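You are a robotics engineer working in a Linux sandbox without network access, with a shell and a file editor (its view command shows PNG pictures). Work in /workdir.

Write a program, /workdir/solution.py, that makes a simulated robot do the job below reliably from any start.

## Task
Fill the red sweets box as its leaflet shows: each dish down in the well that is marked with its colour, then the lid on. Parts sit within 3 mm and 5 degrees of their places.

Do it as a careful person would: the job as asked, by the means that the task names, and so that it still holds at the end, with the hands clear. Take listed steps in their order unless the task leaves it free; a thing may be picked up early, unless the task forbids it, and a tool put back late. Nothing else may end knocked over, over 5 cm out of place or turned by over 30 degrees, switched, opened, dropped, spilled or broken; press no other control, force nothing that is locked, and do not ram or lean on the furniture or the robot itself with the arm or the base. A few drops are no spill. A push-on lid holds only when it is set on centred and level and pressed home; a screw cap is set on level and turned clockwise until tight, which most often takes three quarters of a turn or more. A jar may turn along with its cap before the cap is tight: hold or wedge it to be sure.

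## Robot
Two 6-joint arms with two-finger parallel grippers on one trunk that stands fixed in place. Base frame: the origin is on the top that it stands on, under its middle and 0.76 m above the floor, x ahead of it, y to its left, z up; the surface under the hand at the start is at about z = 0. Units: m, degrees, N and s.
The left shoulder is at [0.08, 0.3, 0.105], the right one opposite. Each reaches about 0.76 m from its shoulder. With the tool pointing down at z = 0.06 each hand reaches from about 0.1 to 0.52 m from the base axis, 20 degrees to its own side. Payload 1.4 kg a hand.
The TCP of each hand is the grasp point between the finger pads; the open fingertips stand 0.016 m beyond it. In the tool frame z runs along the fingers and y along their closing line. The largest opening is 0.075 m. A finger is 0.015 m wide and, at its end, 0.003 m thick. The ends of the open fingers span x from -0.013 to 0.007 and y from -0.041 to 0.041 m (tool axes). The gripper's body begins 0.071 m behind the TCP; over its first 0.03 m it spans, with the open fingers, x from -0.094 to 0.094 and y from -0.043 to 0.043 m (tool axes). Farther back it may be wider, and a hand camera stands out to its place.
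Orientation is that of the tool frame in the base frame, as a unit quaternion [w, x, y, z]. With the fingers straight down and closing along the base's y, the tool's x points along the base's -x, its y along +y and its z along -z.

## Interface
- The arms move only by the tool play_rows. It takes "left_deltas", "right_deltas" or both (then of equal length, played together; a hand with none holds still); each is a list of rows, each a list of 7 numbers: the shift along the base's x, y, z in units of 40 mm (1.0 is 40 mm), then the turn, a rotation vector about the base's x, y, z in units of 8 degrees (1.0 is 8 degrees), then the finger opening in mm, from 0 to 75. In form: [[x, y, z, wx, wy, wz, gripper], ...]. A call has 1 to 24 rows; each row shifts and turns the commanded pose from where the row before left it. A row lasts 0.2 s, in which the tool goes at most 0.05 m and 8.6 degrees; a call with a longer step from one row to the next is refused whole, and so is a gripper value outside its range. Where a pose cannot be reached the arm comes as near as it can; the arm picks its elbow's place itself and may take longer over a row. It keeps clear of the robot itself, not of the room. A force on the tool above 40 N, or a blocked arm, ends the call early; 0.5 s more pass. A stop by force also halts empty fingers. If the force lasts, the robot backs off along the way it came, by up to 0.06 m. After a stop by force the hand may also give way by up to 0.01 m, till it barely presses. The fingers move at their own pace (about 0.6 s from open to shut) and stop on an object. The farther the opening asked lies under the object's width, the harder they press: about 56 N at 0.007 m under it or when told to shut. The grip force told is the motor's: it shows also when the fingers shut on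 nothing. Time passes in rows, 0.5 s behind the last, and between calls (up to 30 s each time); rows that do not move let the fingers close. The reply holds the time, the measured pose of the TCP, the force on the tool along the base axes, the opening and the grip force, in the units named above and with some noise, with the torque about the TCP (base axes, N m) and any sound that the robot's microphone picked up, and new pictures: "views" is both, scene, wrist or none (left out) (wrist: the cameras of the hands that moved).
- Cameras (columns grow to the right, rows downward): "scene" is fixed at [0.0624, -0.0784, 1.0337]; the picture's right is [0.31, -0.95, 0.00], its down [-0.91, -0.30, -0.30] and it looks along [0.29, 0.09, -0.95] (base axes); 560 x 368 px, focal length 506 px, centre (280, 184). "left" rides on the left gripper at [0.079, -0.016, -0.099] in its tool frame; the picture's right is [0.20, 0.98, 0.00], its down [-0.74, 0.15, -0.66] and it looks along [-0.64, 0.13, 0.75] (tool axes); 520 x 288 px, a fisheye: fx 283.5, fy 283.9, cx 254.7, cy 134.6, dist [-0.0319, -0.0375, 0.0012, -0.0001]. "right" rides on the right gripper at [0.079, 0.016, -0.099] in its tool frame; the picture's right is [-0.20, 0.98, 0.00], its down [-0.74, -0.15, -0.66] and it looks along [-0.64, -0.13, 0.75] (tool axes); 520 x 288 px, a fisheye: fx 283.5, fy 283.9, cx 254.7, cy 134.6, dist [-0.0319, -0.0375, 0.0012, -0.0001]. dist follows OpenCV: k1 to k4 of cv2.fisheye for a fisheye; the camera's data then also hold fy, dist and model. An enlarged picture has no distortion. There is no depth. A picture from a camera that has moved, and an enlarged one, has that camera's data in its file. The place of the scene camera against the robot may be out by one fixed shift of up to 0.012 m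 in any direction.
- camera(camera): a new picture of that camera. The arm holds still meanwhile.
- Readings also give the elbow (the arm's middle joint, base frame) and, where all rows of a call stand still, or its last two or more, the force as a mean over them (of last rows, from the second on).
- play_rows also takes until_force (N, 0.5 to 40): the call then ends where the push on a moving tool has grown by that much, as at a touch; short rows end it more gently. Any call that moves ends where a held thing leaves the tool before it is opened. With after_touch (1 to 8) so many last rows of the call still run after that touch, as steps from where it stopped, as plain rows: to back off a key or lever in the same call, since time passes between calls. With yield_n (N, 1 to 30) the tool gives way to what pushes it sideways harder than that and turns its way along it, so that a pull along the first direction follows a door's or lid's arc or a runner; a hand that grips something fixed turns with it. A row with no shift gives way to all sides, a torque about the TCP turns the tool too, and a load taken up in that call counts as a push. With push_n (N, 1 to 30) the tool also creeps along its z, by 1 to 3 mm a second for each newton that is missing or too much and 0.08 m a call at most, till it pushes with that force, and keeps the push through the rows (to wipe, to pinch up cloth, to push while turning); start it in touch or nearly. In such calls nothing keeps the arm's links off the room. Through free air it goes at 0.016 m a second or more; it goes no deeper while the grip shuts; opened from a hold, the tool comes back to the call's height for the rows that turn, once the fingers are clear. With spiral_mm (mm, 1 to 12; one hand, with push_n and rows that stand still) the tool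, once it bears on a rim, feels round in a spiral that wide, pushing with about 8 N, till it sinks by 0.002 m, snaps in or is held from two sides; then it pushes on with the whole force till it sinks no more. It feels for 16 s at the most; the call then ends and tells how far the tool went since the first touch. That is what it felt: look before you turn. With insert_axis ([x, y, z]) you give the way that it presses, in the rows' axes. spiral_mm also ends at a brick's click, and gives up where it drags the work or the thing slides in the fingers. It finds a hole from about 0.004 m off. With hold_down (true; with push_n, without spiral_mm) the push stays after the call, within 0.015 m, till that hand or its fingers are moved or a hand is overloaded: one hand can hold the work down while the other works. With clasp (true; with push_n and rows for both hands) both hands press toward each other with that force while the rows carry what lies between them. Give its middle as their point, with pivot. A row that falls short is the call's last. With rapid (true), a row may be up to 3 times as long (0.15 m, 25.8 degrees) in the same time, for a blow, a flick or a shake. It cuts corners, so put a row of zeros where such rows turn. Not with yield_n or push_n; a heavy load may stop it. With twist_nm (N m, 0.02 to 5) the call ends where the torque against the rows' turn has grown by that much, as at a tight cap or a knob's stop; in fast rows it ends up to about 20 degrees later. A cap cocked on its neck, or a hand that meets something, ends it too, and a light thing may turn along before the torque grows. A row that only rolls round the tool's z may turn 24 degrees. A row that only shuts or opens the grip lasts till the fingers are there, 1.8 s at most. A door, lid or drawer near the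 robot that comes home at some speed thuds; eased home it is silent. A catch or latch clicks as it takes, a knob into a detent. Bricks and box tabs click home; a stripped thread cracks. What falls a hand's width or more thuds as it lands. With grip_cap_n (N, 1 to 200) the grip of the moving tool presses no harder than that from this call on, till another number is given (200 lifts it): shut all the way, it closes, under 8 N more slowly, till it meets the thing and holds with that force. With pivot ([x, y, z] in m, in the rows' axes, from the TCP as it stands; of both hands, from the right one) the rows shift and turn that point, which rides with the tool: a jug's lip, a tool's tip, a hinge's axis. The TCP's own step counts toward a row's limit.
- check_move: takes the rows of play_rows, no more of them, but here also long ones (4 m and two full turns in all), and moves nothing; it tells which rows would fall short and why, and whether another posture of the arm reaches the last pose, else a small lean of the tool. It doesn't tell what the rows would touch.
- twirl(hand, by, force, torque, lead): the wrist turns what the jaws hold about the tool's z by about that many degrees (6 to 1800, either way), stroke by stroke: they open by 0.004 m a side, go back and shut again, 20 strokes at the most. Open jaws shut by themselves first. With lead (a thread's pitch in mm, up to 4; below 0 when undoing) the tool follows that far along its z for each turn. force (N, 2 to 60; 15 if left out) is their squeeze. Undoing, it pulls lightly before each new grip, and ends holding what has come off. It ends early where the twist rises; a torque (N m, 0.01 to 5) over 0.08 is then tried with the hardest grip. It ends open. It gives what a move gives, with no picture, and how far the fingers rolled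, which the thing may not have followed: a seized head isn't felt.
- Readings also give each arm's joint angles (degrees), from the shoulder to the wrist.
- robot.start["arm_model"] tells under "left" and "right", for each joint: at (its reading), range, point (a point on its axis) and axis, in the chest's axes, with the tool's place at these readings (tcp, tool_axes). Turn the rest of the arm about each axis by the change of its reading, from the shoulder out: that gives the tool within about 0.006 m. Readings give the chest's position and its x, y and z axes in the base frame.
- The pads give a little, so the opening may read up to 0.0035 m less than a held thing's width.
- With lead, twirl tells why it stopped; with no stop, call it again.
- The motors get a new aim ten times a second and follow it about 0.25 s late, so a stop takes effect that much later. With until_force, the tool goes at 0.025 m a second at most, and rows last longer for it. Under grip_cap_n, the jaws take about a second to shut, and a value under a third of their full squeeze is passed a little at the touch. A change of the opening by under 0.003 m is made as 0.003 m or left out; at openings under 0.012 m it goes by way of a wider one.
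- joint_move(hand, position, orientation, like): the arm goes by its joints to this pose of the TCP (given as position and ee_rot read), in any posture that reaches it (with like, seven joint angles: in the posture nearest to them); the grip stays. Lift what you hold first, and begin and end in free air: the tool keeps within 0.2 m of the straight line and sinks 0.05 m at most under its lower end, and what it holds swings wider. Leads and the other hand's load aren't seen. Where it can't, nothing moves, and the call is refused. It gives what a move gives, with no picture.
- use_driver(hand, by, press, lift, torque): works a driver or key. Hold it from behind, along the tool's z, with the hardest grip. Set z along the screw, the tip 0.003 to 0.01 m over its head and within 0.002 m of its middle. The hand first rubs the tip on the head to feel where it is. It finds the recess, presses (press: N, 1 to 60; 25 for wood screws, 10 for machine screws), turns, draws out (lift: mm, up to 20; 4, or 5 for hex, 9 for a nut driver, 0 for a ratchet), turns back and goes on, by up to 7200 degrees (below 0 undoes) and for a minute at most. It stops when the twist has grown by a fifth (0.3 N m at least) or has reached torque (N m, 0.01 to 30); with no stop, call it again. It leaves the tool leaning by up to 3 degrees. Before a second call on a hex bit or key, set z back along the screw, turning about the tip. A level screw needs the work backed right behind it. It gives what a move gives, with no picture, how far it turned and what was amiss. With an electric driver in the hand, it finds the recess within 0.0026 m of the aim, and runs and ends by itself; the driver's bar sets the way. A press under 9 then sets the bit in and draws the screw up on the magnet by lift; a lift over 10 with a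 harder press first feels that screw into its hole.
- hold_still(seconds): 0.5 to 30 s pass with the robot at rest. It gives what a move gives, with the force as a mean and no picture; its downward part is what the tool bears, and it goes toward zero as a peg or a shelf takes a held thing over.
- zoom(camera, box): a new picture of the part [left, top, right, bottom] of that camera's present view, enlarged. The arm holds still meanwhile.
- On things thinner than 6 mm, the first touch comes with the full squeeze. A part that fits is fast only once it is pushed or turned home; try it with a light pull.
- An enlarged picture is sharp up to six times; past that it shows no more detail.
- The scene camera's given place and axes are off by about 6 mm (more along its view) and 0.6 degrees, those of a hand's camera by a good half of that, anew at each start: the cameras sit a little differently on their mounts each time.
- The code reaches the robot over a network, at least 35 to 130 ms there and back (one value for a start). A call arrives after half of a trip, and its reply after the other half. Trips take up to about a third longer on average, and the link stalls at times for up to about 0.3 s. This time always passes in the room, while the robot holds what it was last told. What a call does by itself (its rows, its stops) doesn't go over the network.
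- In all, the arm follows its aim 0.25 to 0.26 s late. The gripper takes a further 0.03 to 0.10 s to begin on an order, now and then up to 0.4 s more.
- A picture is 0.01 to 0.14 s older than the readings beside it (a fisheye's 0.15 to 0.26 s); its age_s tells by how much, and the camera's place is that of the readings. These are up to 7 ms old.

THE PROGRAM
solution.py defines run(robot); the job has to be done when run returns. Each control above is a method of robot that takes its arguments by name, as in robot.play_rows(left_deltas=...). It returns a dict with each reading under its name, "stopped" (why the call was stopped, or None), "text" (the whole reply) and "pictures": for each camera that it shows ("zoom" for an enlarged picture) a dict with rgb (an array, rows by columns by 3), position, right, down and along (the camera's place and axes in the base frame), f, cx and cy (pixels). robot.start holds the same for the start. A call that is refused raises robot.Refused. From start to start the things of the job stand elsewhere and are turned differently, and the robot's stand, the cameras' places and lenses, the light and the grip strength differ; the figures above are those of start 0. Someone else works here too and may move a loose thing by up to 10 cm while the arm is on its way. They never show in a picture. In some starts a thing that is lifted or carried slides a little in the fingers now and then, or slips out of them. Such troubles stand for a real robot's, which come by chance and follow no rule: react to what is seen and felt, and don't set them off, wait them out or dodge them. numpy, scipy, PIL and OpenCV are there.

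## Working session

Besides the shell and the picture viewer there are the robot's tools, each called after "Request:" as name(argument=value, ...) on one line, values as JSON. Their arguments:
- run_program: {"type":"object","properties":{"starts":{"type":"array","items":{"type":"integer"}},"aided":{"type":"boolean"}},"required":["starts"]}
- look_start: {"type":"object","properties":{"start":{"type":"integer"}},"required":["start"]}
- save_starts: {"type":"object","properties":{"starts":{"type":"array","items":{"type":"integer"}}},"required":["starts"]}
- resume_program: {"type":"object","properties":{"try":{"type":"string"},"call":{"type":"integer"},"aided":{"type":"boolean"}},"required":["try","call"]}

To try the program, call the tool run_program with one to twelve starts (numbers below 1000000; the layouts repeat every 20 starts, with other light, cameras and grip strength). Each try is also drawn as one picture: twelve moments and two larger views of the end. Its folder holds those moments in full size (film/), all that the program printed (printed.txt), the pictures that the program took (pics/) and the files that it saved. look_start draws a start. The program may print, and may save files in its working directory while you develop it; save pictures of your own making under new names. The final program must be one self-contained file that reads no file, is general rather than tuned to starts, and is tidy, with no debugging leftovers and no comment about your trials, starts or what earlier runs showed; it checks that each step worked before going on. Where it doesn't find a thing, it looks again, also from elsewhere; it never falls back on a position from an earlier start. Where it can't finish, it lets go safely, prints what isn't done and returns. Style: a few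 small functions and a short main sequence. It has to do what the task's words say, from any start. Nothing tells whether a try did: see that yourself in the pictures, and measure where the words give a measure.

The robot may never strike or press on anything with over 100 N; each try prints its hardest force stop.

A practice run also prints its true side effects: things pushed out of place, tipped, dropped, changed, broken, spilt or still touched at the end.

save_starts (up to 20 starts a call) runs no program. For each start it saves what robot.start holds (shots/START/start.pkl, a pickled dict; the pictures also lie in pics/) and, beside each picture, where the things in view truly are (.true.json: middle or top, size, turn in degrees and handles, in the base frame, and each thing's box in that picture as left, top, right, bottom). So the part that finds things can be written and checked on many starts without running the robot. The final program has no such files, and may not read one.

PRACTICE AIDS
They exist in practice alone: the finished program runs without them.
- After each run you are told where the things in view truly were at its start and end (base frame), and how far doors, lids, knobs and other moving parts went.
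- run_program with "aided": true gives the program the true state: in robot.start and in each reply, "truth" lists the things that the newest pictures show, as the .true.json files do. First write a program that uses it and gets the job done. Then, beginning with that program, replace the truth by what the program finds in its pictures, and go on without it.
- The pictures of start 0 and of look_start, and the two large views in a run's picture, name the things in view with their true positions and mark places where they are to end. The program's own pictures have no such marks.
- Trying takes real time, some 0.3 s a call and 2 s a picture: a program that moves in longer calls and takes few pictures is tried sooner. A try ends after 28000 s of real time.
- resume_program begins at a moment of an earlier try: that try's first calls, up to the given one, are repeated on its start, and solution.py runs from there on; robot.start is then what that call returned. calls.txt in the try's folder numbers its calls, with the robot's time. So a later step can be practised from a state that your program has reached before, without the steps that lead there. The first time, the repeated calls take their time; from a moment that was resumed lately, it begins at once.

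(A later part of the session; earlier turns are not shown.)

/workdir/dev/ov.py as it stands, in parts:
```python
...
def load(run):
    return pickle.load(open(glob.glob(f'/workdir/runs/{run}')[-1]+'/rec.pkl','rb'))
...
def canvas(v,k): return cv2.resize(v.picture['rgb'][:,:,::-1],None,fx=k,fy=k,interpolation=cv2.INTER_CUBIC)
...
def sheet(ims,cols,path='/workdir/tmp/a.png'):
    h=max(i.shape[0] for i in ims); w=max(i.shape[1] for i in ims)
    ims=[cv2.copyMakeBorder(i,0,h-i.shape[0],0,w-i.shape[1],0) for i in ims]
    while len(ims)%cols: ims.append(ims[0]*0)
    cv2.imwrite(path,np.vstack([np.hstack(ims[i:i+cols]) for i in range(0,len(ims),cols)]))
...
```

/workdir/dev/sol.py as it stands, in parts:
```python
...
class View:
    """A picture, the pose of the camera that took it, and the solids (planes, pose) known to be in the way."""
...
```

```bash
cd /workdir; grep -n -E "bring|SETBACK|is_it|find_again|survey|plan" runs/011_start3/log.txt | cut -c1-220 | sed -n 1,50p
```

```text
1:[2 0s] > bring red
13:  [33 52s] < survey box(293.4,-6.1,0.0 yaw -35.0 tilt 0.0,0.0) red(476.8,202.4,0.0 yaw 5.9 tilt 0.0,0.0) white(230.7,200.2,0.0 yaw -2.2 tilt 0.0,0.0) orange(366.9,202.1,0.0 yaw 4.7 tilt 0.0,0.0) green(219.2,320.0,0.0 
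18:  [36 55s] < plan left direct=True grasp yaw 90 lean 10 goal (-64.3,0.0,12.0 yaw 180.0 tilt 0.0,0.0)
22:  [39 62s] is_it red True rim 1.00 1.00 [0.8899999856948853, -0.029999999329447746, -0.17000000178813934]
23:  [40 62s] < plan left direct=True grasp yaw 90 lean 10 goal (-64.3,0.0,12.0 yaw 180.0 tilt 0.0,0.0)
31:      [45 66s] ! SETBACK steer it is not where it was
32:    [45 66s] ! SETBACK pick_up it is not where it was
33:  [45 66s] ! SETBACK bring it is not where it was
34:[45 66s] > bring red
35:  [46 66s] < plan left direct=True grasp yaw -90 lean -0 goal (-64.3,0.0,12.0 yaw 180.0 tilt 0.0,0.0)
39:  [49 73s] is_it red True rim 0.75 1.00 [0.7699999809265137, -0.029999999329447746, -0.25999999046325684]
40:  [50 73s] < plan left direct=True grasp yaw -90 lean -0 goal (-64.3,0.0,12.0 yaw 180.0 tilt 0.0,0.0)
79:[75 97s] < bring ('red', '(0.2,-0.0,0.0 yaw 0.1 tilt 0.0,0.0)')
80:[75 97s] > bring white
81:  [76 97s] < plan left direct=True grasp yaw -90 lean -0 goal (-32.1,55.7,12.0 yaw 120.0 tilt 0.0,0.0)
84:  [78 103s] is_it white True rim 0.83 1.00 [-0.019999999552965164, -0.029999999329447746, 0.019999999552965164]
85:  [79 103s] < plan left direct=True grasp yaw -90 lean -0 goal (-32.1,55.7,12.0 yaw 120.0 tilt 0.0,0.0)
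141:[114 133s] < bring ('white', '(-0.9,0.1,0.0 yaw -0.6 tilt 0.0,0.0)')
142:[114 133s] > bring orange
143:  [115 133s] < plan left direct=True grasp yaw 90 lean -10 goal (32.2,-55.7,12.0 yaw -60.0 tilt 0.0,0.0)
146:  [117 137s] is_it orange True rim 1.00 1.00 [0.5699999928474426, 0.7200000286102295, 0.019999999552965164]
147:  [118 137s] < plan left direct=True grasp yaw 90 lean -10 goal (32.2,-55.7,12.0 yaw -60.0 tilt 0.0,0.0)
184:[141 159s] < bring ('orange', '(-0.6,0.4,0.0 yaw -0.1 tilt 0.0,0.0)')
185:[141 159s] > bring green
186:  [142 159s] < plan left direct=True grasp yaw 90 lean -0 goal (-32.2,-55.7,12.0 yaw -120.0 tilt 0.0,0.0)
190:  [145 166s] is_it green False rim 0.00 1.00 [-0.3400000035762787, 0.49000000953674316, -0.33000001311302185]
191:  [145 166s] > find_again 
192:    [145 166s] ! SETBACK find_again it is not where it was
193:  [145 166s] ! SETBACK bring it is not where it was
194:[145 166s] > bring green
196:  [155 170s] < survey box(306.6,2.7,3.4 yaw -35.6 tilt 0.2,0.4) green(229.1,326.4,0.0 yaw -112.8 tilt 0.0,0.0) yellow(470.4,360.8,0.0 yaw 13.4 tilt 0.0,0.0) brown(368.7,337.2,0.0 yaw 22.8 tilt 0.0,0.0) pink(529.3,-15
197:  [156 170s] < plan left direct=True grasp yaw 90 lean -0 goal (-32.2,-55.7,12.0 yaw -120.0 tilt 0.0,0.0)
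200:  [158 180s] is_it green False rim 0.00 1.00 [-0.33000001311302185, 0.4699999988079071, -0.33000001311302185]
201:  [158 180s] > find_again 
202:    [158 180s] ! SETBACK find_again it is not where it was
203:  [158 180s] ! SETBACK bring it is not where it was
204:[158 180s] > bring green
206:  [168 185s] < survey box(306.6,2.7,3.4 yaw -35.6 tilt 0.2,0.4) green(229.0,326.3,0.0 yaw -112.8 tilt 0.0,0.0) yellow(470.4,360.8,0.0 yaw 13.4 tilt 0.0,0.0) brown(368.7,337.2,0.0 yaw 22.8 tilt 0.0,0.0) pink(529.3,-15
207:  [169 185s] < plan left direct=True grasp yaw 90 lean -0 goal (-32.2,-55.7,12.0 yaw -120.0 tilt 0.0,0.0)
210:  [171 195s] is_it green False rim 0.00 1.00 [-0.3400000035762787, 0.47999998927116394, -0.33000001311302185]
211:  [171 195s] > find_again 
212:    [171 195s] ! SETBACK find_again it is not where it was
213:  [171 195s] ! SETBACK bring it is not where it was
214:[171 195s] > bring green
216:  [181 200s] < survey box(306.6,2.7,3.4 yaw -35.6 tilt 0.2,0.4) green(229.0,326.3,0.0 yaw -112.8 tilt 0.0,0.0) yellow(470.4,360.8,0.0 yaw 13.4 tilt 0.0,0.0) brown(368.7,337.2,0.0 yaw 22.8 tilt 0.0,0.0) pink(529.3,-15
217:  [182 200s] < plan left direct=True grasp yaw 90 lean -0 goal (-32.2,-55.7,12.0 yaw -120.0 tilt 0.0,0.0)
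220:  [184 210s] is_it green False rim 0.00 1.00 [-0.3199999928474426, 0.4399999976158142, -0.3100000023841858]
221:  [184 210s] > find_again 
222:    [184 210s] ! SETBACK find_again it is not where it was
223:  [184 210s] ! SETBACK bring it is not where it was
```

```bash
cd /workdir; sed -n 1,34p runs/011_start3/log.txt | cut -c1-330; sed -n 185,200p runs/011_start3/log.txt | cut -c1-260; cd dev; python3 ov.py 011_start3 1.5 145 158 45 49
```

```text
[2 0s] > bring red
    [3 5s] left 20 rows d [-278.8  152.3    8.7] [ 0.1  0.2 69.8] -> [120.  449.6 138.8] F [-0.7, 0.5, 0.5] gap 0.0749  
    [4 10s] right 20 rows d [-277.5 -152.2    9.1] [ -0.2   0.  -69.9] -> [ 122.  -450.5  138.9] F [-0.2, -1.1, 0.3] gap 0.0749  
    [14 28s] left 18 rows d [ 240.  -109.6   11.2] [ -0.2   0.  -69.8] -> [360.5 341.8 151.7] F [-1.0, 0.2, -0.8] gap 0.0749  
    [15 32s] right 18 rows d [238.  110.5  11.1] [ 0.1 -0.  70. ] -> [ 359.2 -338.7  152.1] F [-0.8, -0.5, -1.0] gap 0.0749  
    [25 43s] right 18 rows d [-239.2 -111.3  -12.1] [ -0.1   0.1 -69.9] -> [ 119.3 -451.6  138.5] F [-0.1, -0.3, 0.3] gap 0.0749  
    [26 46s] left 21 rows d [-248.7 -235.    -1.7] [  8.6  11.  -75.2] -> [208.9 183.2 148. ] F [1.3, -0.5, 0.5] gap 0.0749   left hand out of reach, approached as far as the arm can: row 14 (row 14: joint 4 at its end (1 is at the shoulder); short by 0.01 m and 2.0 degrees)
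    [27 48s] left 10 rows d [-97.1 -76.4   2. ] [  5.    2.4 -27.1] -> [199.8 171.  147.1] F [0.7, 1.1, -0.1] gap 0.0749   left hand out of reach, approached as far as the arm can: row 4 (row 4: joint 4 at its end (1 is at the shoulder); short by 0.016 m and 4.0 degrees)
    [28 49s] left 9 rows d [-88.  -64.2   2.9] [  4.5   2.2 -23.6] -> [199.8 170.9 147.2] F [0.6, -1.2, -0.6] gap 0.0749   left hand out of reach, approached as far as the arm can: row 3 (row 3: joint 4 at its end (1 is at the shoulder); short by 0.018 m and 4.0 degrees)
    [30 50s] left 1 rows d [ -3.4 -17.2   2.8] [3.9 3.3 4.5] -> [199.4 170.6 147.2] F [-1.0, -0.6, 0.6] gap 0.0749   left hand out of reach, approached as far as the arm can: row 1 (row 1: joint 4 at its end (1 is at the shoulder); short by 0.017 m and 6.0 degrees)
    [31 51s] left 1 rows d [ -3.  -16.9   2.8] [4.  3.3 4.1] -> [199.  170.4 146.5] F [0.7, 0.7, 0.4] gap 0.0749   left hand out of reach, approached as far as the arm can: row 1 (row 1: joint 4 at its end (1 is at the shoulder); short by 0.016 m and 6.0 degrees)
    [32 52s] left 1 rows d [ -2.6 -16.7   3.5] [4.  3.3 4.2] -> [199.4 169.  145.8] F [-0.5, 1.2, -0.5] gap 0.0749   left hand out of reach, approached as far as the arm can: row 1 (row 1: joint 4 at its end (1 is at the shoulder); short by 0.017 m and 6.0 degrees)
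  [33 52s] < survey box(293.4,-6.1,0.0 yaw -35.0 tilt 0.0,0.0) red(476.8,202.4,0.0 yaw 5.9 tilt 0.0,0.0) white(230.7,200.2,0.0 yaw -2.2 tilt 0.0,0.0) orange(366.9,202.1,0.0 yaw 4.7 tilt 0.0,0.0) green(219.2,320.0,0.0 yaw -112.7 tilt 0.0,0.0) yellow(460.7,354.5,0.0 yaw 13.4 tilt 0.0,0.0) brown(359.0,330.9,0.0 yaw 22.8 tilt 0.0,0.
  [33 52s] > study_box left
    [34 55s] left 11 rows d [  54.6 -123.4   -5.8] [-15.9 -12.7  -1.7] -> [255.1  45.6 139.7] F [-0.8, 1.1, 0.1] gap 0.0749  
    [35 55s] sight box True (299.5,-5.1,3.0 yaw -36.0 tilt -2.7,-0.1) shares 1.00  ([0.307, 0.005, 0.011], 86.0, 0)
  [35 55s] < study_box (None, array([2.6, 0.8, 0. ]), -2.4, array([  78.3,  -11.7, -101.4]), array([9.7, 6.3, 0. ]), [180, 120, -60, -120, 60, 0, 0])
  [36 55s] < plan left direct=True grasp yaw 90 lean 10 goal (-64.3,0.0,12.0 yaw 180.0 tilt 0.0,0.0)
  [37 61s] left 24 rows d [212.8 160.  -26.5] [ -6.   17.3 148.3] -> [467.4 204.2 114.1] F [-1.9, -0.1, -0.8] gap 0.0679  
  [38 62s] left 1 rows d [19.   0.  -7.1] [ 0. -0.  0.] -> [487.1 204.1 107.2] F [-2.6, -0.5, -1.1] gap 0.0679  
  [39 62s] sight red True (450.8,200.2,3.5 yaw 4.3 tilt -1.2,-0.9) shares 0.25 1.00 0.71 1.00 0.75  ([0.448, 0.199, 0.015], 6.0, 0)
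  [39 62s] is_it red True rim 1.00 1.00 [0.8899999856948853, -0.029999999329447746, -0.17000000178813934]
  [40 62s] < plan left direct=True grasp yaw 90 lean 10 goal (-64.3,0.0,12.0 yaw 180.0 tilt 0.0,0.0)
  [41 63s] left 2 rows d [-37.8  -5.    2.4] [-1.8 -0.7 -1.8] -> [448.9 199.6 107.6] F [2.0, -0.4, 0.2] gap 0.0679  
  [42 63s] sight red True (450.4,198.8,4.4 yaw 3.9 tilt 0.0,-1.7) shares 1.00  ([0.448, 0.199, 0.015], 6.0, 0)
  [42 63s] > pick_up 
    [42 63s] > steer 
      [43 63s] sight red True (451.7,200.5,3.6 yaw 4.2 tilt 2.7,-2.7) shares 0.94  ([0.448, 0.199, 0.015], 6.0, 0)
      [44 66s] left 2 rows d [  0.1  -2.7 -39.6] [ 4.3 -2.  -0.1] -> [447.7 195.5  68.1] F [-1.0, 0.2, -0.2] gap 0.0679 {'until_force': 15} 
      [45 66s] sight red False (451.7,200.5,3.6 yaw 4.2 tilt 2.7,-2.7) shares 0.09 0.11 0.16 0.14 0.13  ([0.418, 0.157, 0.015], 5.0, 0)
      [45 66s] ! SETBACK steer it is not where it was
    [45 66s] ! SETBACK pick_up it is not where it was
  [45 66s] ! SETBACK bring it is not where it was
[45 66s] > bring red
[141 159s] > bring green
  [142 159s] < plan left direct=True grasp yaw 90 lean -0 goal (-32.2,-55.7,12.0 yaw -120.0 tilt 0.0,0.0)
  [143 165s] left 24 rows d [-56.1 390.9  20.8] [  2.    5.8 -17.6] -> [243.3 330.5 118.2] F [0.7, 0.4, 0.8] gap 0.0683  
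  [144 166s] left 1 rows d [-15.2  -2.5 -11.5] [-0. -0.  0.] -> [228.2 327.8 107.1] F [0.7, 1.0, 0.2] gap 0.0683  
  [145 166s] sight green True (192.4,317.2,-0.8 yaw -114.6 tilt -0.1,0.1) shares 0.13 0.96 0.96 0.96 0.49  ([0.193, 0.319, 0.015], 247.0, 0)
  [145 166s] is_it green False rim 0.00 1.00 [-0.3400000035762787, 0.49000000953674316, -0.33000001311302185]
  [145 166s] > find_again 
    [145 166s] ! SETBACK find_again it is not where it was
  [145 166s] ! SETBACK bring it is not where it was
[145 166s] > bring green
    [146 170s] left 19 rows d [-108.2  122.2   35.3] [-1.   0.9 92.5] -> [120.4 450.8 141.3] F [-0.5, 1.3, 0.4] gap 0.0683  
  [155 170s] < survey box(306.6,2.7,3.4 yaw -35.6 tilt 0.2,0.4) green(229.1,326.4,0.0 yaw -112.8 tilt 0.0,0.0) yellow(470.4,360.8,0.0 yaw 13.4 tilt 0.0,0.0) brown(368.7,337.2,0.0 yaw 22.8 tilt 0.0,0.0) pink(529.3,-158.3,0.0 yaw 5.5 tilt 0.0,0.0) lid(342.4,-306
  [156 170s] < plan left direct=True grasp yaw 90 lean -0 goal (-32.2,-55.7,12.0 yaw -120.0 tilt 0.0,0.0)
  [157 180s] left 19 rows d [ 106.8 -123.6  -36.9] [  1.1  -0.7 -92.6] -> [226.4 325.4 103.6] F [1.6, 1.3, 0.3] gap 0.0683  
  [158 180s] sight green True (191.8,316.9,-0.9 yaw -114.7 tilt -0.0,0.0) shares 0.14 0.99 0.99 0.48 0.99  ([0.193, 0.319, 0.015], 247.0, 0)
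  [158 180s] is_it green False rim 0.00 1.00 [-0.33000001311302185, 0.4699999988079071, -0.33000001311302185]
```

View /workdir/tmp/a.png

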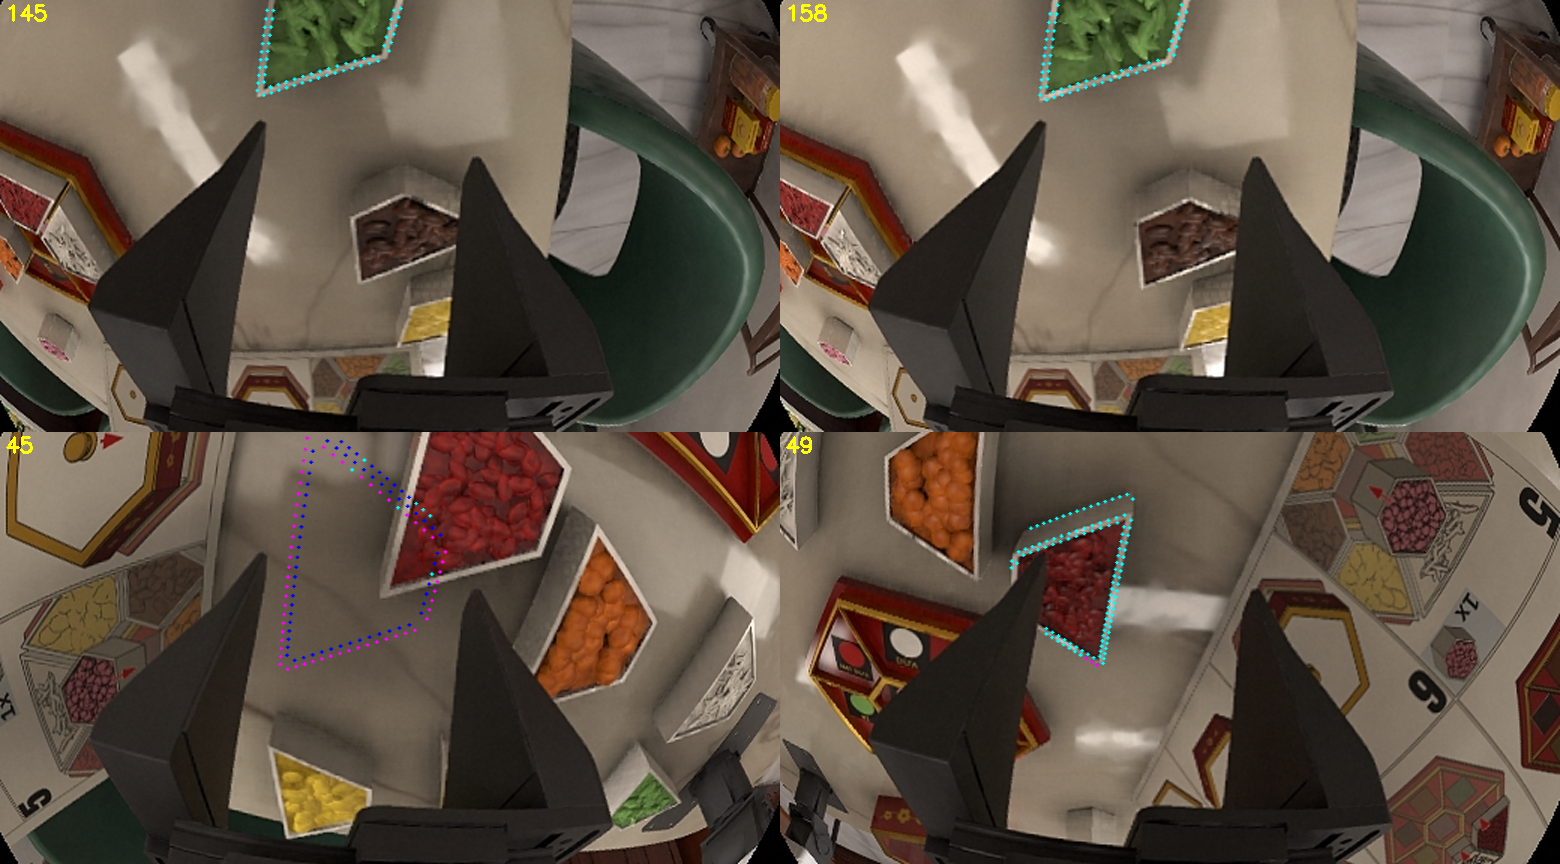

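```bash
cd /workdir/dev; sed -n 166,210p ../runs/011_start4/log.txt | cut -c1-280; cat > t18.py <<'EOF'
from ev import *
import sys
rec=[r for r in load(sys.argv[1]) if r[0]!='sight']
for n in map(int,sys.argv[2:]):
    name,a,r=rec[n]
    print(n,name,r['text'][:600].replace('\n',' | '))
EOF
python3 t18.py 011_start4 119 120 125 126 295 296 297 312 313 314 315; python3 - <<'EOF'
import pickle
s=pickle.load(open('/workdir/runs/011_start4/rec.pkl','rb'))[0][2]
for j in s['arm_model']['left']['joints'] if 'joints' in s['arm_model']['left'] else s['arm_model']['left'].items(): print(j)
EOF
```

```text
[118 143s] > bring green
  [126 143s] < plan left direct=True grasp yaw 90 lean 30 goal (-32.1,55.7,12.0 yaw 120.0 tilt 0.0,0.0)
  [127 149s] left 24 rows d [-34.3 257.1  35.2] [  9.8  24.2 154.8] -> [257.8 265.4 128.2] F [1.6, 0.1, 0.2] gap 0.0684  
  [128 151s] left 6 rows d [-84.   50.3 -23.1] [-4.7  1.6 22.3] -> [173.5 314.7 105.8] F [0.5, 0.1, 0.8] gap 0.0684  
  [129 151s] sight green True (173.2,298.6,4.2 yaw -3.5 tilt -0.1,0.1) shares 0.67 1.00 1.00 1.00 0.67  ([0.159, 0.267, 0.015], -8.0, 0)
  [129 151s] is_it green True rim 1.00 1.00 [-0.30000001192092896, 0.5600000023841858, -0.28999999165534973]
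  [129 151s] > pick_up 
    [129 151s] > steer 
      [130 151s] sight green False (173.2,298.6,4.2 yaw -3.5 tilt -0.1,0.1) shares 0.28 0.62 0.48 0.54 0.36  ([0.154, 0.249, 0.015], -8.0, 0)
      [130 151s] ! SETBACK steer it is not where it was
    [130 151s] ! SETBACK pick_up it is not where it was
  [130 151s] ! SETBACK bring it is not where it was
[130 151s] > bring green
  [158 151s] < plan left direct=False grasp yaw 75 lean 20 goal (245.0,250.0,0.0 yaw 0.0 tilt 0.0,0.0)
  [159 154s] left 3 rows d [  0.1 -15.2   4.1] [  9.4  -1.6 -15.6] -> [172.7 299.1 110.3] F [0.4, 1.3, 0.7] gap 0.0684  
  [160 154s] sight green False (173.2,298.6,4.2 yaw -3.5 tilt -0.1,0.1) shares 0.13 0.22 0.27 0.24 0.26  ([0.144, 0.211, 0.015], -15.0, 0)
  [160 154s] > find_again 
    [160 154s] ! SETBACK find_again it is not where it was
  [160 154s] ! SETBACK bring it is not where it was
[160 154s] > bring green
    [161 156s] left 16 rows d [-52.7 150.9  33.2] [17.7 -9.1 -1.9] -> [244.3 299.6 138.8] F [-0.9, 0.4, -0.2] gap 0.0684   left hand out of reach, approached as far as the arm can: row 4 (row 4: joint 4 at its end (1 is at the shoulder); short by 0.006 m and 0.0 degrees)
    [162 157s] left 14 rows d [-124.3  150.4    4.7] [17.5 -9.1 -1.8] -> [246.9 299.3 139.7] F [-1.3, 1.2, 0.9] gap 0.0684   left hand out of reach, approached as far as the arm can: row 2 (row 2: joint 4 at its end (1 is at the shoulder); short by 0.006 m and 0.0 degrees)
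    [163 158s] left 14 rows d [-126.9  150.7    3.8] [17.5 -9.  -1.6] -> [248.6 299.8 140.5] F [-0.7, 0.2, -0.5] gap 0.0684   left hand out of reach, approached as far as the arm can: row 2 (row 2: joint 4 at its end (1 is at the shoulder); short by 0.004 m and 0.0 degrees)
  [172 158s] < survey box(357.2,5.5,1.4 yaw -0.3 tilt -0.6,-0.5) green(146.0,217.6,0.0 yaw -14.7 tilt 0.0,0.0) yellow(447.7,373.1,0.0 yaw 5.5 tilt 0.0,0.0) brown(333.5,362.0,0.0 yaw -1.1 tilt 0.0,0.0) pink(475.4,-158.3,0.0 yaw 10.0 tilt 0.0,0.0) lid(325.4,-272.2,0.0 yaw 2.6 tilt 
  [187 158s] < plan left direct=True grasp yaw -75 lean 10 goal (-32.1,55.7,12.0 yaw 120.0 tilt 0.0,0.0)
  [188 166s] left 24 rows d [ -43.7 -137.7  -12. ] [  -5.7   -7.5 -161. ] -> [248.3 271.  127. ] F [0.3, 0.8, 0.2] gap 0.0684   left hand out of reach, approached as far as the arm can: row 9 (row 9: joint 4 at its end (1 is at the shoulder); short by 0.003 m and 4.0 degrees)
  [189 167s] left 3 rows d [-58.9  56.1 -22.8] [ 0.  0. -0.] -> [189.5 324.7 105. ] F [0.9, 0.8, -0.1] gap 0.0684  
  [190 168s] left 22 rows d [ -43.5 -106.5    0.7] [  -5.6   -5.  -113.9] -> [228.3 335.2 123.1] F [-1.0, -0.3, -0.2] gap 0.0684   left hand out of reach, approached as far as the arm can: row 3 (row 3: joint 4 at its end (1 is at the shoulder); short by 0.018 m and 0.0 degrees)
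  [191 170s] left 21 rows d [ -82.3 -117.   -17.4] [  -5.6   -5.  -113.7] -> [237.3 337.2 122.8] F [-0.5, -0.5, 0.0] gap 0.0684   left hand out of reach, approached as far as the arm can: row 2 (row 2: joint 4 at its end (1 is at the shoulder); short by 0.011 m and 0.0 degrees)
  [205 170s] < plan left direct=True grasp yaw -75 lean -0 goal (-32.1,55.7,12.0 yaw 120.0 tilt 0.0,0.0)
  [206 172s] left 21 rows d [ -91.4 -117.6  -17.3] [ -10.2  -12.2 -113.5] -> [240.  337.1 123.5] F [0.3, 0.0, -0.3] gap 0.0684   left hand out of reach, approached as far as the arm can: row 2 (row 2: joint 4 at its end (1 is at the shoulder); short by 0.009 m and 0.0 degrees)
  [207 172s] left 21 rows d [ -94.1 -117.5  -18. ] [  -9.8  -11.9 -113.5] -> [240.5 337.8 123.3] F [-0.7, -0.7, -1.2] gap 0.0684   left hand out of reach, approached as far as the arm can: row 2 (row 2: joint 4 at its end (1 is at the shoulder); short by 0.006 m and 0.0 degrees)
  [208 174s] left 21 rows d [ -94.6 -118.2  -17.8] [  -9.9  -11.9 -113.5] -> [241.9 337.3 123.5] F [-1.3, 0.4, -0.5] gap 0.0684   left hand out of reach, approached as far as the arm can: row 2 (row 2: joint 4 at its end (1 is at the shoulder); short by 0.007 m and 0.0 degrees)
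  [224 174s] < plan left direct=True grasp yaw -75 lean -0 goal (-32.1,55.7,12.0 yaw 120.0 tilt 0.0,0.0)
  [225 176s] left 21 rows d [ -96.  -117.7  -18. ] [ -10.   -11.9 -113.3] -> [243.4 337.6 124.5] F [-1.6, 0.5, -0.7] gap 0.0684   left hand out of reach, approached as far as the arm can: row 2 (row 2: joint 4 at its end (1 is at the shoulder); short by 0.005 m and 0.0 degrees)
  [226 177s] left 21 rows d [ -97.5 -118.   -19. ] [  -9.9  -11.8 -113.3] -> [244.3 338.4 124.1] F [-1.2, -0.3, 0.0] gap 0.0684   left hand out of reach, approached as far as the arm can: row 2 (row 2: joint 4 at its end (1 is at the shoulder); short by 0.004 m and 0.0 degrees)
  [227 178s] left 21 rows d [ -98.4 -118.8  -18.6] [  -9.9  -11.8 -113.4] -> [244.2 338.3 124.1] F [1.2, -0.7, 0.8] gap 0.0684   left hand out of reach, approached as far as the arm can: row 2 (row 2: joint 4 at its end (1 is at the shoulder); short by 0.004 m and 0.0 degrees)
  [242 178s] < plan left direct=True grasp yaw -75 lean -10 goal (-32.1,55.7,12.0 yaw 120.0 tilt 0.0,0.0)
  [243 180s] left 21 rows d [ -98.3 -117.3  -19.1] [ -14.2  -18.7 -113.2] -> [245.6 338.1 124.9] F [-1.0, 0.0, 0.0] gap 0.0684   left hand out of reach, approached as far as the arm can: row 2 (row 2: joint 4 at its end (1 is at the shoulder); short by 0.005 m and 0.0 degrees)
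  [244 181s] left 21 rows d [ -99.7 -117.1  -19.9] [ -14.2  -18.7 -113.1] -> [245.6 338.1 124.9] F [-0.9, 1.3, -0.9] gap 0.0684   left hand out of reach, approached as far as the arm can: row 2 (row 2: joint 4 at its end (1 is at the shoulder); short by 0.003 m and 0.0 degrees)
  [245 182s] left 21 rows d [ -99.7 -117.1  -19.9] [ -14.2  -18.7 -113.1] -> [245.7 338.1 125.8] F [-1.2, -0.7, -1.4] gap 0.0684   left hand out of reach, approached as far as the arm can: row 2 (row 2: joint 4 at its end (1 is at the shoulder); short by 0.003 m and 0.0 degrees)
  [261 182s] < plan left direct=True grasp yaw -75 lean 10 goal (-32.1,55.7,12.0 yaw 120.0 tilt 0.0,0.0)
  [262 188s] left 21 rows d [ -99.7 -119.9  -20.1] [  -4.9   -4.2 -113.7] -> [146.6 218.8 106.8] F [0.9, -0.1, 0.8] gap 0.0684  
  [263 188s] sight green True (147.0,220.4,1.5 yaw -14.8 tilt 0.8,-1.3) shares 1.00  ([0.144, 0.211, 0.015], -15.0, 0)
  [263 188s] is_it green True rim 1.00 1.00 [-0.3100000023841858, 0.5799999833106995, -0.3700000047683716]
119 check_move left hand would fall short: row 8 (row 8: the arm would meet the robot's body; short by 0.036 m and 0.0 degrees; no clear posture reaches the last pose from here; it does with the tool turned by [-15.0, 1.0, 0.0] degrees about the base axes)
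120 check_move left hand would fall short: row 8 (row 8: the arm would meet the robot's body; short by 0.045 m and 0.0 degrees; no clear posture reaches the last pose from here; it does with the tool turned by [-10.0, 11.0, 0.0] degrees about the base axes)
125 check_move left hand would fall short: row 7 (row 7: the arm would meet the robot's body; short by 0.054 m and 0.0 degrees; no clear posture reaches the last pose from here; it does with the tool turned by [1.0, 15.0, -3.0] degrees about the base axes)
126 check_move every row is in reach
295 check_move left hand would fall short: row 2, 3, 4, 5, 6 (row 2: joint 4 at its end (1 is at the shoulder); short by 0.054 m and 22.0 degrees; another posture of the arm reaches the last pose)
296 check_move left hand would fall short: row 2, 3, 4, 5 (row 2: joint 4 at its end (1 is at the shoulder); short by 0.037 m and 14.0 degrees; another posture of the arm reaches the last pose)
297 check_move every row is in reach
312 check_move right hand would fall short: row 5, 6, 7, 8, 9 (row 5: the arm would meet the other arm; short by 0.008 m and 4.0 degrees; no clear posture reaches the last pose from here)
313 check_move right hand would fall short: row 5, 6, 7, 8, 9 (row 5: the arm would meet the other arm; short by 0.003 m and 2.0 degrees; no clear posture reaches the last pose from here)
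314 check_move right hand would fall short: row 6, 7, 8, 9 (row 6: the arm would meet the other arm; short by 0.063 m and 20.0 degrees; no clear posture reaches the last pose from here)
315 check_move every row is in reach
('at', [0.26, 24.98, 0.0, 72.27, 82.98, 89.85, 0.38])
('range', [[-148.0, 173.0], [-88.0, 118.0], [0.0, 0.0], [2.0, 175.0], [-88.0, 88.0], [2.0, 178.0], [-118.0, 118.0]])
('point', [[0.06, 0.3, -0.0409], [0.08, 0.2999, 0.0], [0.08, 0.2999, 0.0], [0.1915, 0.2994, 0.2393], [0.4421, 0.2982, 0.2679], [0.4813, 0.2981, 0.1938], [0.4417, 0.2981, 0.1586]])
('axis', [[0.0, 0.0, -1.0], [0.0046, 1.0, 0.0], [0.0, 0.0, 0.0], [0.0046, 1.0, 0.0], [0.0046, 1.0, 0.0], [1.0, -0.0046, -0.004], [0.0041, 0.0026, 1.0]])
('slides', [False, False, False, False, False, False, False])
('tcp', [0.3971, 0.2977, 0.0278])
('tool_axes', [[-1.0, -0.002, 0.0041], [-0.002, 1.0, -0.0026], [-0.0041, -0.0026, -1.0]])
```

```bash
cd /workdir; cd dev; python3 ov.py 011_start3 1.4 5 14 | head; python3 - <<'EOF'
import sys; sys.path.insert(0,'/workdir/dev')
from ov import *
rec=[r for r in load('011_start3') if r[0]!='sight']
ims=[]
for n in (5,16):
    print(rec[n][0]); ims.append(canvas(View(list(rec[n][2]['pictures'].values())[0]),1.4))
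sheet(ims,2)
EOF
```

```text
camera
cameraTraceback (most recent call last):
  File "/workdir/dev/ov.py", line 39, in <module>
    r=[r for name,a,r in rec if name!='sight'][n]; im=canvas(View(list(r['pictures'].values())[0]),k)
                                                                  ~~~~~~~~~~~~~~~~~~~~~~~~~~~~^^^
IndexError: list index out of range
```

View /workdir/tmp/a.png

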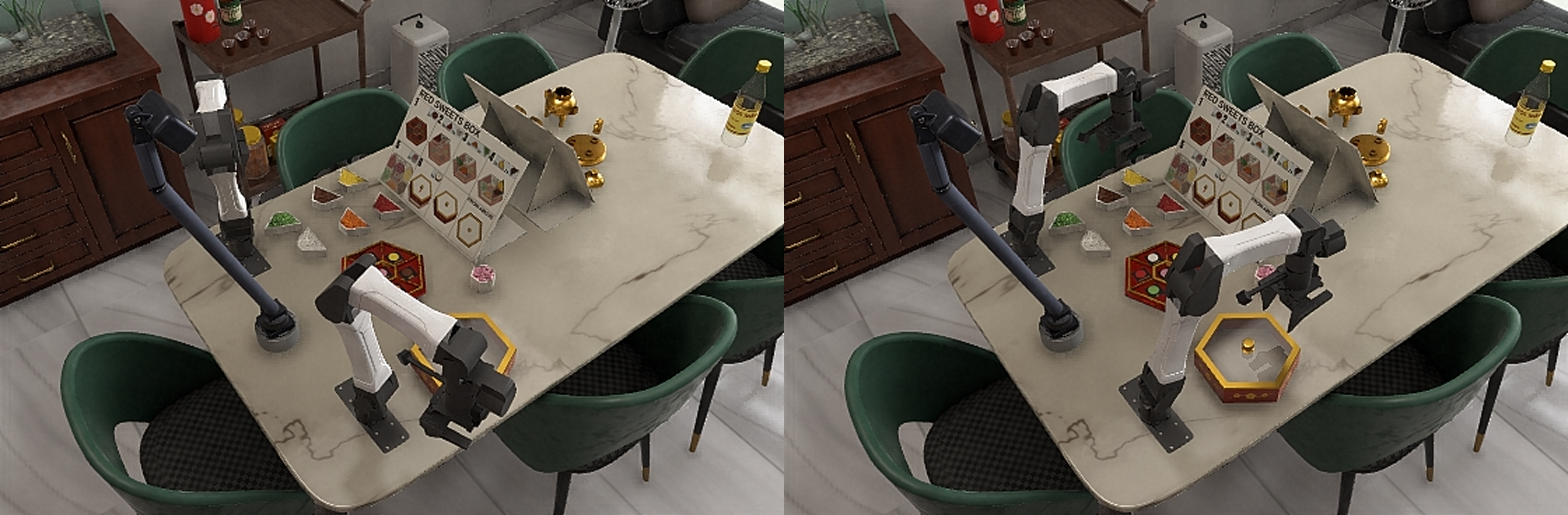

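```bash
cd /workdir; f() { n=$(grep -n "SETBACK bring" runs/$1/log.txt | head -1 | cut -d: -f1); sed -n "$((n-$2)),$((n+$3))p" runs/$1/log.txt | cut -c1-230 | sed 's/^ *//'; echo; }; f 011_start2 20 12; f 011_start6 42 3
```

```text
[97 105s] sight box True (348.8,-12.3,-1.0 yaw -3.3 tilt 0.0,0.2) shares 0.92 REL (-1.2,0.9,0.8 yaw 0.3 tilt 0.2,0.8) ([0.355, 0.0, 0.011], 0.0, 0)
[98 107s] left 3 rows d [0. 0. 0.] [0. 0. 0.] -> [284.8  -6.6  47. ] F [0.7, -1.3, 0.7] gap 0.0651  
[99 108s] left 2 rows d [ 0.  0. 50.] [-0. -0.  0.] -> [284.7  -7.6  96.6] F [-0.7, 0.7, -0.8] gap 0.0651  
[99 108s] > check_seat 
[100 108s] sight orange True (285.0,-8.5,13.1 yaw 177.0 tilt -0.2,-0.3) shares 1.00  ([0.291, 0.0, 0.027], 180.0, 0)
[100 108s] sight box True (348.3,-11.4,0.3 yaw -2.7 tilt 0.4,0.6) shares 0.89 REL (-0.8,-0.0,0.2 yaw -0.3 tilt 0.2,0.2) ([0.355, 0.0, 0.011], 0.0, 0)
[100 108s] < bring ('orange', '(-0.7,-0.0,0.0 yaw -0.3 tilt 0.0,0.0)')
[100 108s] > bring green
[106 108s] < plan left direct=True grasp yaw -90 lean 20 goal (-32.1,55.7,12.0 yaw 120.0 tilt 0.0,0.0)
[107 113s] left 18 rows d [-136.2  224.8   11. ] [20.4  0.1  9.7] -> [149.6 219.6 106.7] F [0.8, -1.6, 0.5] gap 0.0683  
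[108 113s] sight green True (146.3,220.4,-4.4 yaw 4.0 tilt -1.6,-1.8) shares 0.94  ([0.155, 0.228, 0.015], 6.0, 0)
[108 113s] is_it green True rim 0.68 0.98 [-0.3499999940395355, 0.46000000834465027, -0.2800000011920929]
[108 113s] > pick_up 
[108 113s] > steer 
[109 113s] sight green True (146.8,220.1,-4.5 yaw 3.9 tilt -1.5,-2.3) shares 0.94  ([0.155, 0.228, 0.015], 6.0, 0)
[110 116s] left 2 rows d [ -5.3   1.1 -43.6] [-1.5 -2.6 -2.3] -> [143.1 220.8  66. ] F [1.2, -0.6, -0.2] gap 0.0683 {'until_force': 15} 
[111 116s] sight green True (145.3,220.0,-3.8 yaw 3.8 tilt 0.5,1.5) shares 0.98  ([0.155, 0.228, 0.015], 6.0, 0)
[112 117s] left 2 rows d [  3.2  -1.8 -32.2] [ 1.9  4.1 -0.5] -> [143.2 220.8  63.2] F [-0.5, -0.8, 0.7] gap 0.0683 {'until_force': 12}  left hand out of reach, approached as far as the arm can: row 1 (row 1: the arm would mee
[113 118s] left 3 rows d [0. 0. 0.] [0. 0. 0.] -> [143.6 221.   62.6] F [-1.1, 0.5, -0.3] gap 0.0  
[113 118s] ! SETBACK pick_up the fingers missed it
[113 118s] ! SETBACK bring the fingers missed it
[114 120s] left 3 rows d [0. 0. 0.] [0. 0. 0.] -> [143.5 221.   62.6] F [-1.0, -0.3, 0.1] gap 0.0101  
[115 121s] left 2 rows d [ 0.  0. 50.] [-0. -0.  0.] -> [144.4 220.4 113.4] F [-0.2, 0.0, -0.6] gap 0.0101  
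[115 121s] > find_again 
[115 121s] ! SETBACK find_again it is not where it was
[115 121s] > bring green
[116 126s] left 24 rows d [  2.4 259.8  32. ] [ -5.9 -12.1 141.1] -> [145.4 478.9 146. ] F [-0.6, -1.3, -1.7] gap 0.0101  
[117 128s] left 4 rows d [-26.8 -30.2   0. ] [ 1.  -1.2 14.1] -> [120.4 449.3 145.4] F [0.2, 0.5, 0.3] gap 0.0101  
[126 128s] < survey box(348.3,-11.4,0.3 yaw -2.7 tilt 0.4,0.6) green(148.4,218.0,0.0 yaw 6.6 tilt 0.0,0.0) yellow(471.1,327.9,0.0 yaw 18.6 tilt 0.0,0.0) brown(247.3,341.5,0.0 yaw -27.3 tilt 0.0,0.0) pink(466.0,-173.2,0.0 yaw 10.
[132 128s] < plan left direct=True grasp yaw -90 lean 20 goal (-32.1,55.7,12.0 yaw 120.0 tilt 0.0,0.0)
[133 140s] left 24 rows d [  86.1 -269.6  -15. ] [   2.3   14.6 -146.3] -> [207.1 179.9 131.6] F [-0.4, -0.6, 0.3] gap 0.0683  
[134 142s] left 4 rows d [-58.   37.5 -22.8] [ 0.9  0.1 -7. ] -> [147.  220.1 108.7] F [1.0, -0.3, 1.0] gap 0.0683  
[135 142s] sight green True (146.7,220.2,-5.3 yaw 3.8 tilt -1.8,-2.6) shares 0.97  ([0.155, 0.228, 0.015], 6.0, 0)

[205 261s] sight pink True (358.4,-2.9,29.2 yaw -1.4 tilt 0.2,0.3) shares 0.87  ([0.356, 0.0, 0.051], 0.0, 1)
[205 261s] sight box True (356.8,-3.1,2.1 yaw -1.5 tilt 0.1,-0.4) shares 0.91 REL (1.8,0.3,15.1 yaw 0.1 tilt 0.2,0.8) ([0.355, 0.0, 0.011], 0.0, 0)
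[206 262s] right 1 rows d [-2.4 -0.1 -0.1] [-0.2 -0.8 -0.1] -> [353.1  -5.2  73.8] F [2.1, 0.8, -0.8] gap 0.0554  
[207 262s] sight pink True (358.5,-4.2,26.2 yaw -1.6 tilt -0.4,-1.8) shares 0.86  ([0.354, -0.002, 0.048], 0.0, 1)
[207 262s] sight box True (355.7,-2.0,2.5 yaw -1.3 tilt 0.0,-0.5) shares 0.94 REL (3.1,-2.1,11.7 yaw -0.4 tilt -0.5,-1.3) ([0.355, 0.0, 0.011], 0.0, 0)
[208 263s] right 1 rows d [-2.   1.7  3.4] [0.5 1.3 0.3] -> [352.3  -2.8  77.9] F [-1.4, -1.1, -1.8] gap 0.0554  
[209 263s] sight pink True (355.2,-1.9,31.8 yaw -1.7 tilt -0.2,-0.5) shares 0.84 0.83 0.84 0.85 0.60  ([0.352, 0.001, 0.053], 0.0, 1)
[209 263s] sight box True (356.3,-2.7,2.2 yaw -1.3 tilt 0.1,-0.5) shares 0.92 REL (-0.9,0.8,17.5 yaw -0.4 tilt -0.3,0.0) ([0.355, 0.0, 0.011], 0.0, 0)
[210 264s] right 1 rows d [ 0.9 -1.  -2.5] [ 0.3 -0.   0.4] -> [352.3  -4.1  76.1] F [2.3, 2.3, -1.0] gap 0.0554  
[211 264s] sight pink True (355.5,-3.1,29.3 yaw -1.3 tilt -0.2,-0.2) shares 0.84 0.84 0.84 0.83 0.59  ([0.351, 0.0, 0.05], 1.0, 1)
[211 264s] sight box True (356.7,-3.3,2.1 yaw -1.2 tilt 0.2,-0.4) shares 0.92 REL (-1.0,0.3,15.2 yaw -0.1 tilt -0.4,0.2) ([0.355, 0.0, 0.011], 0.0, 0)
[212 266s] right 1 rows d [  0.    0.  -17.2] [ 0.  0. -0.] -> [351.5  -4.5  70.3] F [-1.4, -1.1, 0.0] gap 0.0554 {'until_force': 10} stopped in row 1 (right hand): the force on the tool changed by as much as was asked; the co
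[213 266s] sight pink True (354.6,-4.4,24.5 yaw -1.6 tilt -0.8,-0.8) shares 0.87  ([0.351, 0.0, 0.045], 1.0, 1)
[213 266s] sight box True (356.8,-3.2,1.8 yaw -1.4 tilt 0.0,-0.4) shares 0.92 REL (-2.0,-1.3,10.8 yaw -0.2 tilt -0.8,-0.4) ([0.355, 0.0, 0.011], 0.0, 0)
[214 267s] right 1 rows d [0. 0. 8.] [ 0.  0. -0.] -> [352.3  -3.6  76.7] F [-2.2, -1.8, -1.9] gap 0.0554  
[214 267s] > steer 
[215 267s] sight pink True (357.7,-3.5,30.0 yaw -1.8 tilt -0.9,-2.2) shares 0.89  ([0.352, 0.001, 0.052], 1.0, 1)
[215 267s] sight box True (357.0,-2.9,2.5 yaw -1.4 tilt 0.1,-0.5) shares 0.93 REL (1.0,-0.6,15.5 yaw -0.4 tilt -1.0,-1.7) ([0.355, 0.0, 0.011], 0.0, 0)
[216 268s] right 1 rows d [ 0.4 -0.3 -0.4] [1.1 1.7 0.4] -> [353.3  -4.3  76.4] F [1.2, 0.1, -0.7] gap 0.0554  
[217 268s] sight pink True (356.8,-3.2,29.5 yaw -1.6 tilt 0.2,0.1) shares 0.88  ([0.352, 0.001, 0.051], 1.0, 3)
[217 268s] sight box True (357.0,-3.2,2.0 yaw -1.4 tilt 0.0,-0.4) shares 0.94 REL (0.0,0.1,15.5 yaw -0.2 tilt 0.2,0.5) ([0.355, 0.0, 0.011], 0.0, 0)
[218 270s] right 1 rows d [  0.    0.  -17.5] [-0.  0. -0.] -> [352.7  -5.   68.8] F [-1.3, -1.9, -1.9] gap 0.0554 {'until_force': 10} stopped in row 1 (right hand): the force on the tool changed by as much as was asked; the c
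[219 270s] sight pink True (354.3,-3.6,22.6 yaw -1.2 tilt 0.5,1.4) shares 0.88  ([0.352, 0.0, 0.044], 1.0, 4)
[219 270s] sight box True (356.6,-3.0,1.7 yaw -1.3 tilt -0.1,-0.4) shares 0.92 REL (-2.2,-0.7,8.9 yaw 0.1 tilt 0.6,1.9) ([0.355, 0.0, 0.011], 0.0, 0)
[220 271s] right 1 rows d [0. 0. 8.] [-0. -0.  0.] -> [353.3  -3.6  76. ] F [-2.6, -1.9, -2.6] gap 0.0554  
[220 271s] > steer 
[221 271s] sight pink True (355.2,-1.8,30.1 yaw -1.2 tilt 1.0,1.0) shares 0.85  ([0.353, 0.001, 0.051], 1.0, 4)
[221 271s] sight box True (356.2,-2.3,2.0 yaw -1.3 tilt 0.1,-0.4) shares 0.93 REL (-0.8,0.5,16.1 yaw 0.1 tilt 0.9,1.4) ([0.355, 0.0, 0.011], 0.0, 0)
[222 272s] right 1 rows d [-0.3  0.3 -1.1] [-1.  -1.3 -0.1] -> [352.4  -4.5  74.3] F [0.2, -0.9, -1.3] gap 0.0554  
[223 272s] sight pink True (357.0,-3.7,27.4 yaw -0.5 tilt -0.6,-1.0) shares 0.85 0.86 0.86 0.79 0.68  ([0.352, -0.001, 0.049], 1.0, 2)
[223 272s] sight box True (355.7,-1.8,2.1 yaw -1.3 tilt -0.0,-0.5) shares 0.93 REL (1.6,-1.9,13.3 yaw 0.7 tilt -0.6,-0.6) ([0.355, 0.0, 0.011], 0.0, 0)
[224 273s] right 1 rows d [-1.1  1.5  1.7] [ 0.6  0.5 -0.7] -> [351.5  -3.   75.8] F [0.1, 0.9, -1.4] gap 0.0554  
[225 273s] sight pink True (354.4,-2.0,29.9 yaw -1.6 tilt 0.0,-0.2) shares 0.80 0.79 0.81 0.80 0.58  ([0.352, 0.0, 0.05], 0.0, 2)
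[225 273s] sight box True (355.7,-1.7,2.4 yaw -1.2 tilt 0.1,-0.5) shares 0.92 REL (-1.1,-0.3,15.5 yaw -0.3 tilt -0.1,0.3) ([0.355, 0.0, 0.011], 0.0, 0)
[226 275s] right 1 rows d [ 0.9  0.2 -0.5] [ 0.1 -0.3  0.3] -> [352.8  -2.2  76.8] F [-2.4, -1.4, -2.3] gap 0.0554  
[227 275s] sight pink True (355.6,-1.0,30.7 yaw -1.3 tilt 0.3,0.0) shares 0.82 0.81 0.82 0.81 0.81  ([0.353, 0.002, 0.052], 1.0, 2)
[227 275s] sight box True (356.3,-2.1,2.2 yaw -1.3 tilt 0.1,-0.4) shares 0.92 REL (-0.5,1.1,16.5 yaw -0.1 tilt 0.2,0.5) ([0.355, 0.0, 0.011], 0.0, 0)
[228 276s] right 1 rows d [  0.    0.  -18.5] [-0. -0.  0.] -> [351.8  -3.8  69.1] F [-1.3, -1.5, -2.0] gap 0.0554 {'until_force': 10} stopped in row 1 (right hand): the force on the tool changed by as much as was asked; the c
[229 276s] sight pink True (353.4,-3.2,23.9 yaw -2.1 tilt -0.1,0.4) shares 0.83 0.83 0.83 0.80 0.83  ([0.351, 0.001, 0.044], 1.0, 2)
[229 276s] sight box True (356.3,-2.6,1.8 yaw -1.3 tilt 0.1,-0.4) shares 0.92 REL (-2.8,-0.7,10.1 yaw -0.7 tilt -0.2,0.9) ([0.355, 0.0, 0.011], 0.0, 0)
[230 278s] right 1 rows d [0. 0. 8.] [-0.  0.  0.] -> [352.4  -2.5  76.2] F [-0.2, -0.8, -0.6] gap 0.0554  
[230 278s] ! SETBACK lower_into_box it does not go down
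[230 278s] ! SETBACK bring it does not go down
[231 279s] right 2 rows d [ 0.  0. 39.] [ 0. -0. -0.] -> [352.5  -2.9 115.6] F [-2.2, -2.3, -1.4] gap 0.0554  
[231 279s] > set_down 
[232 282s] right 13 rows d [-144.4  -97.8   -0.4] [-0.  -0.5  2.1] -> [208.4 -99.9 115.8] F [1.4, -0.8, -0.8] gap 0.0554  
```

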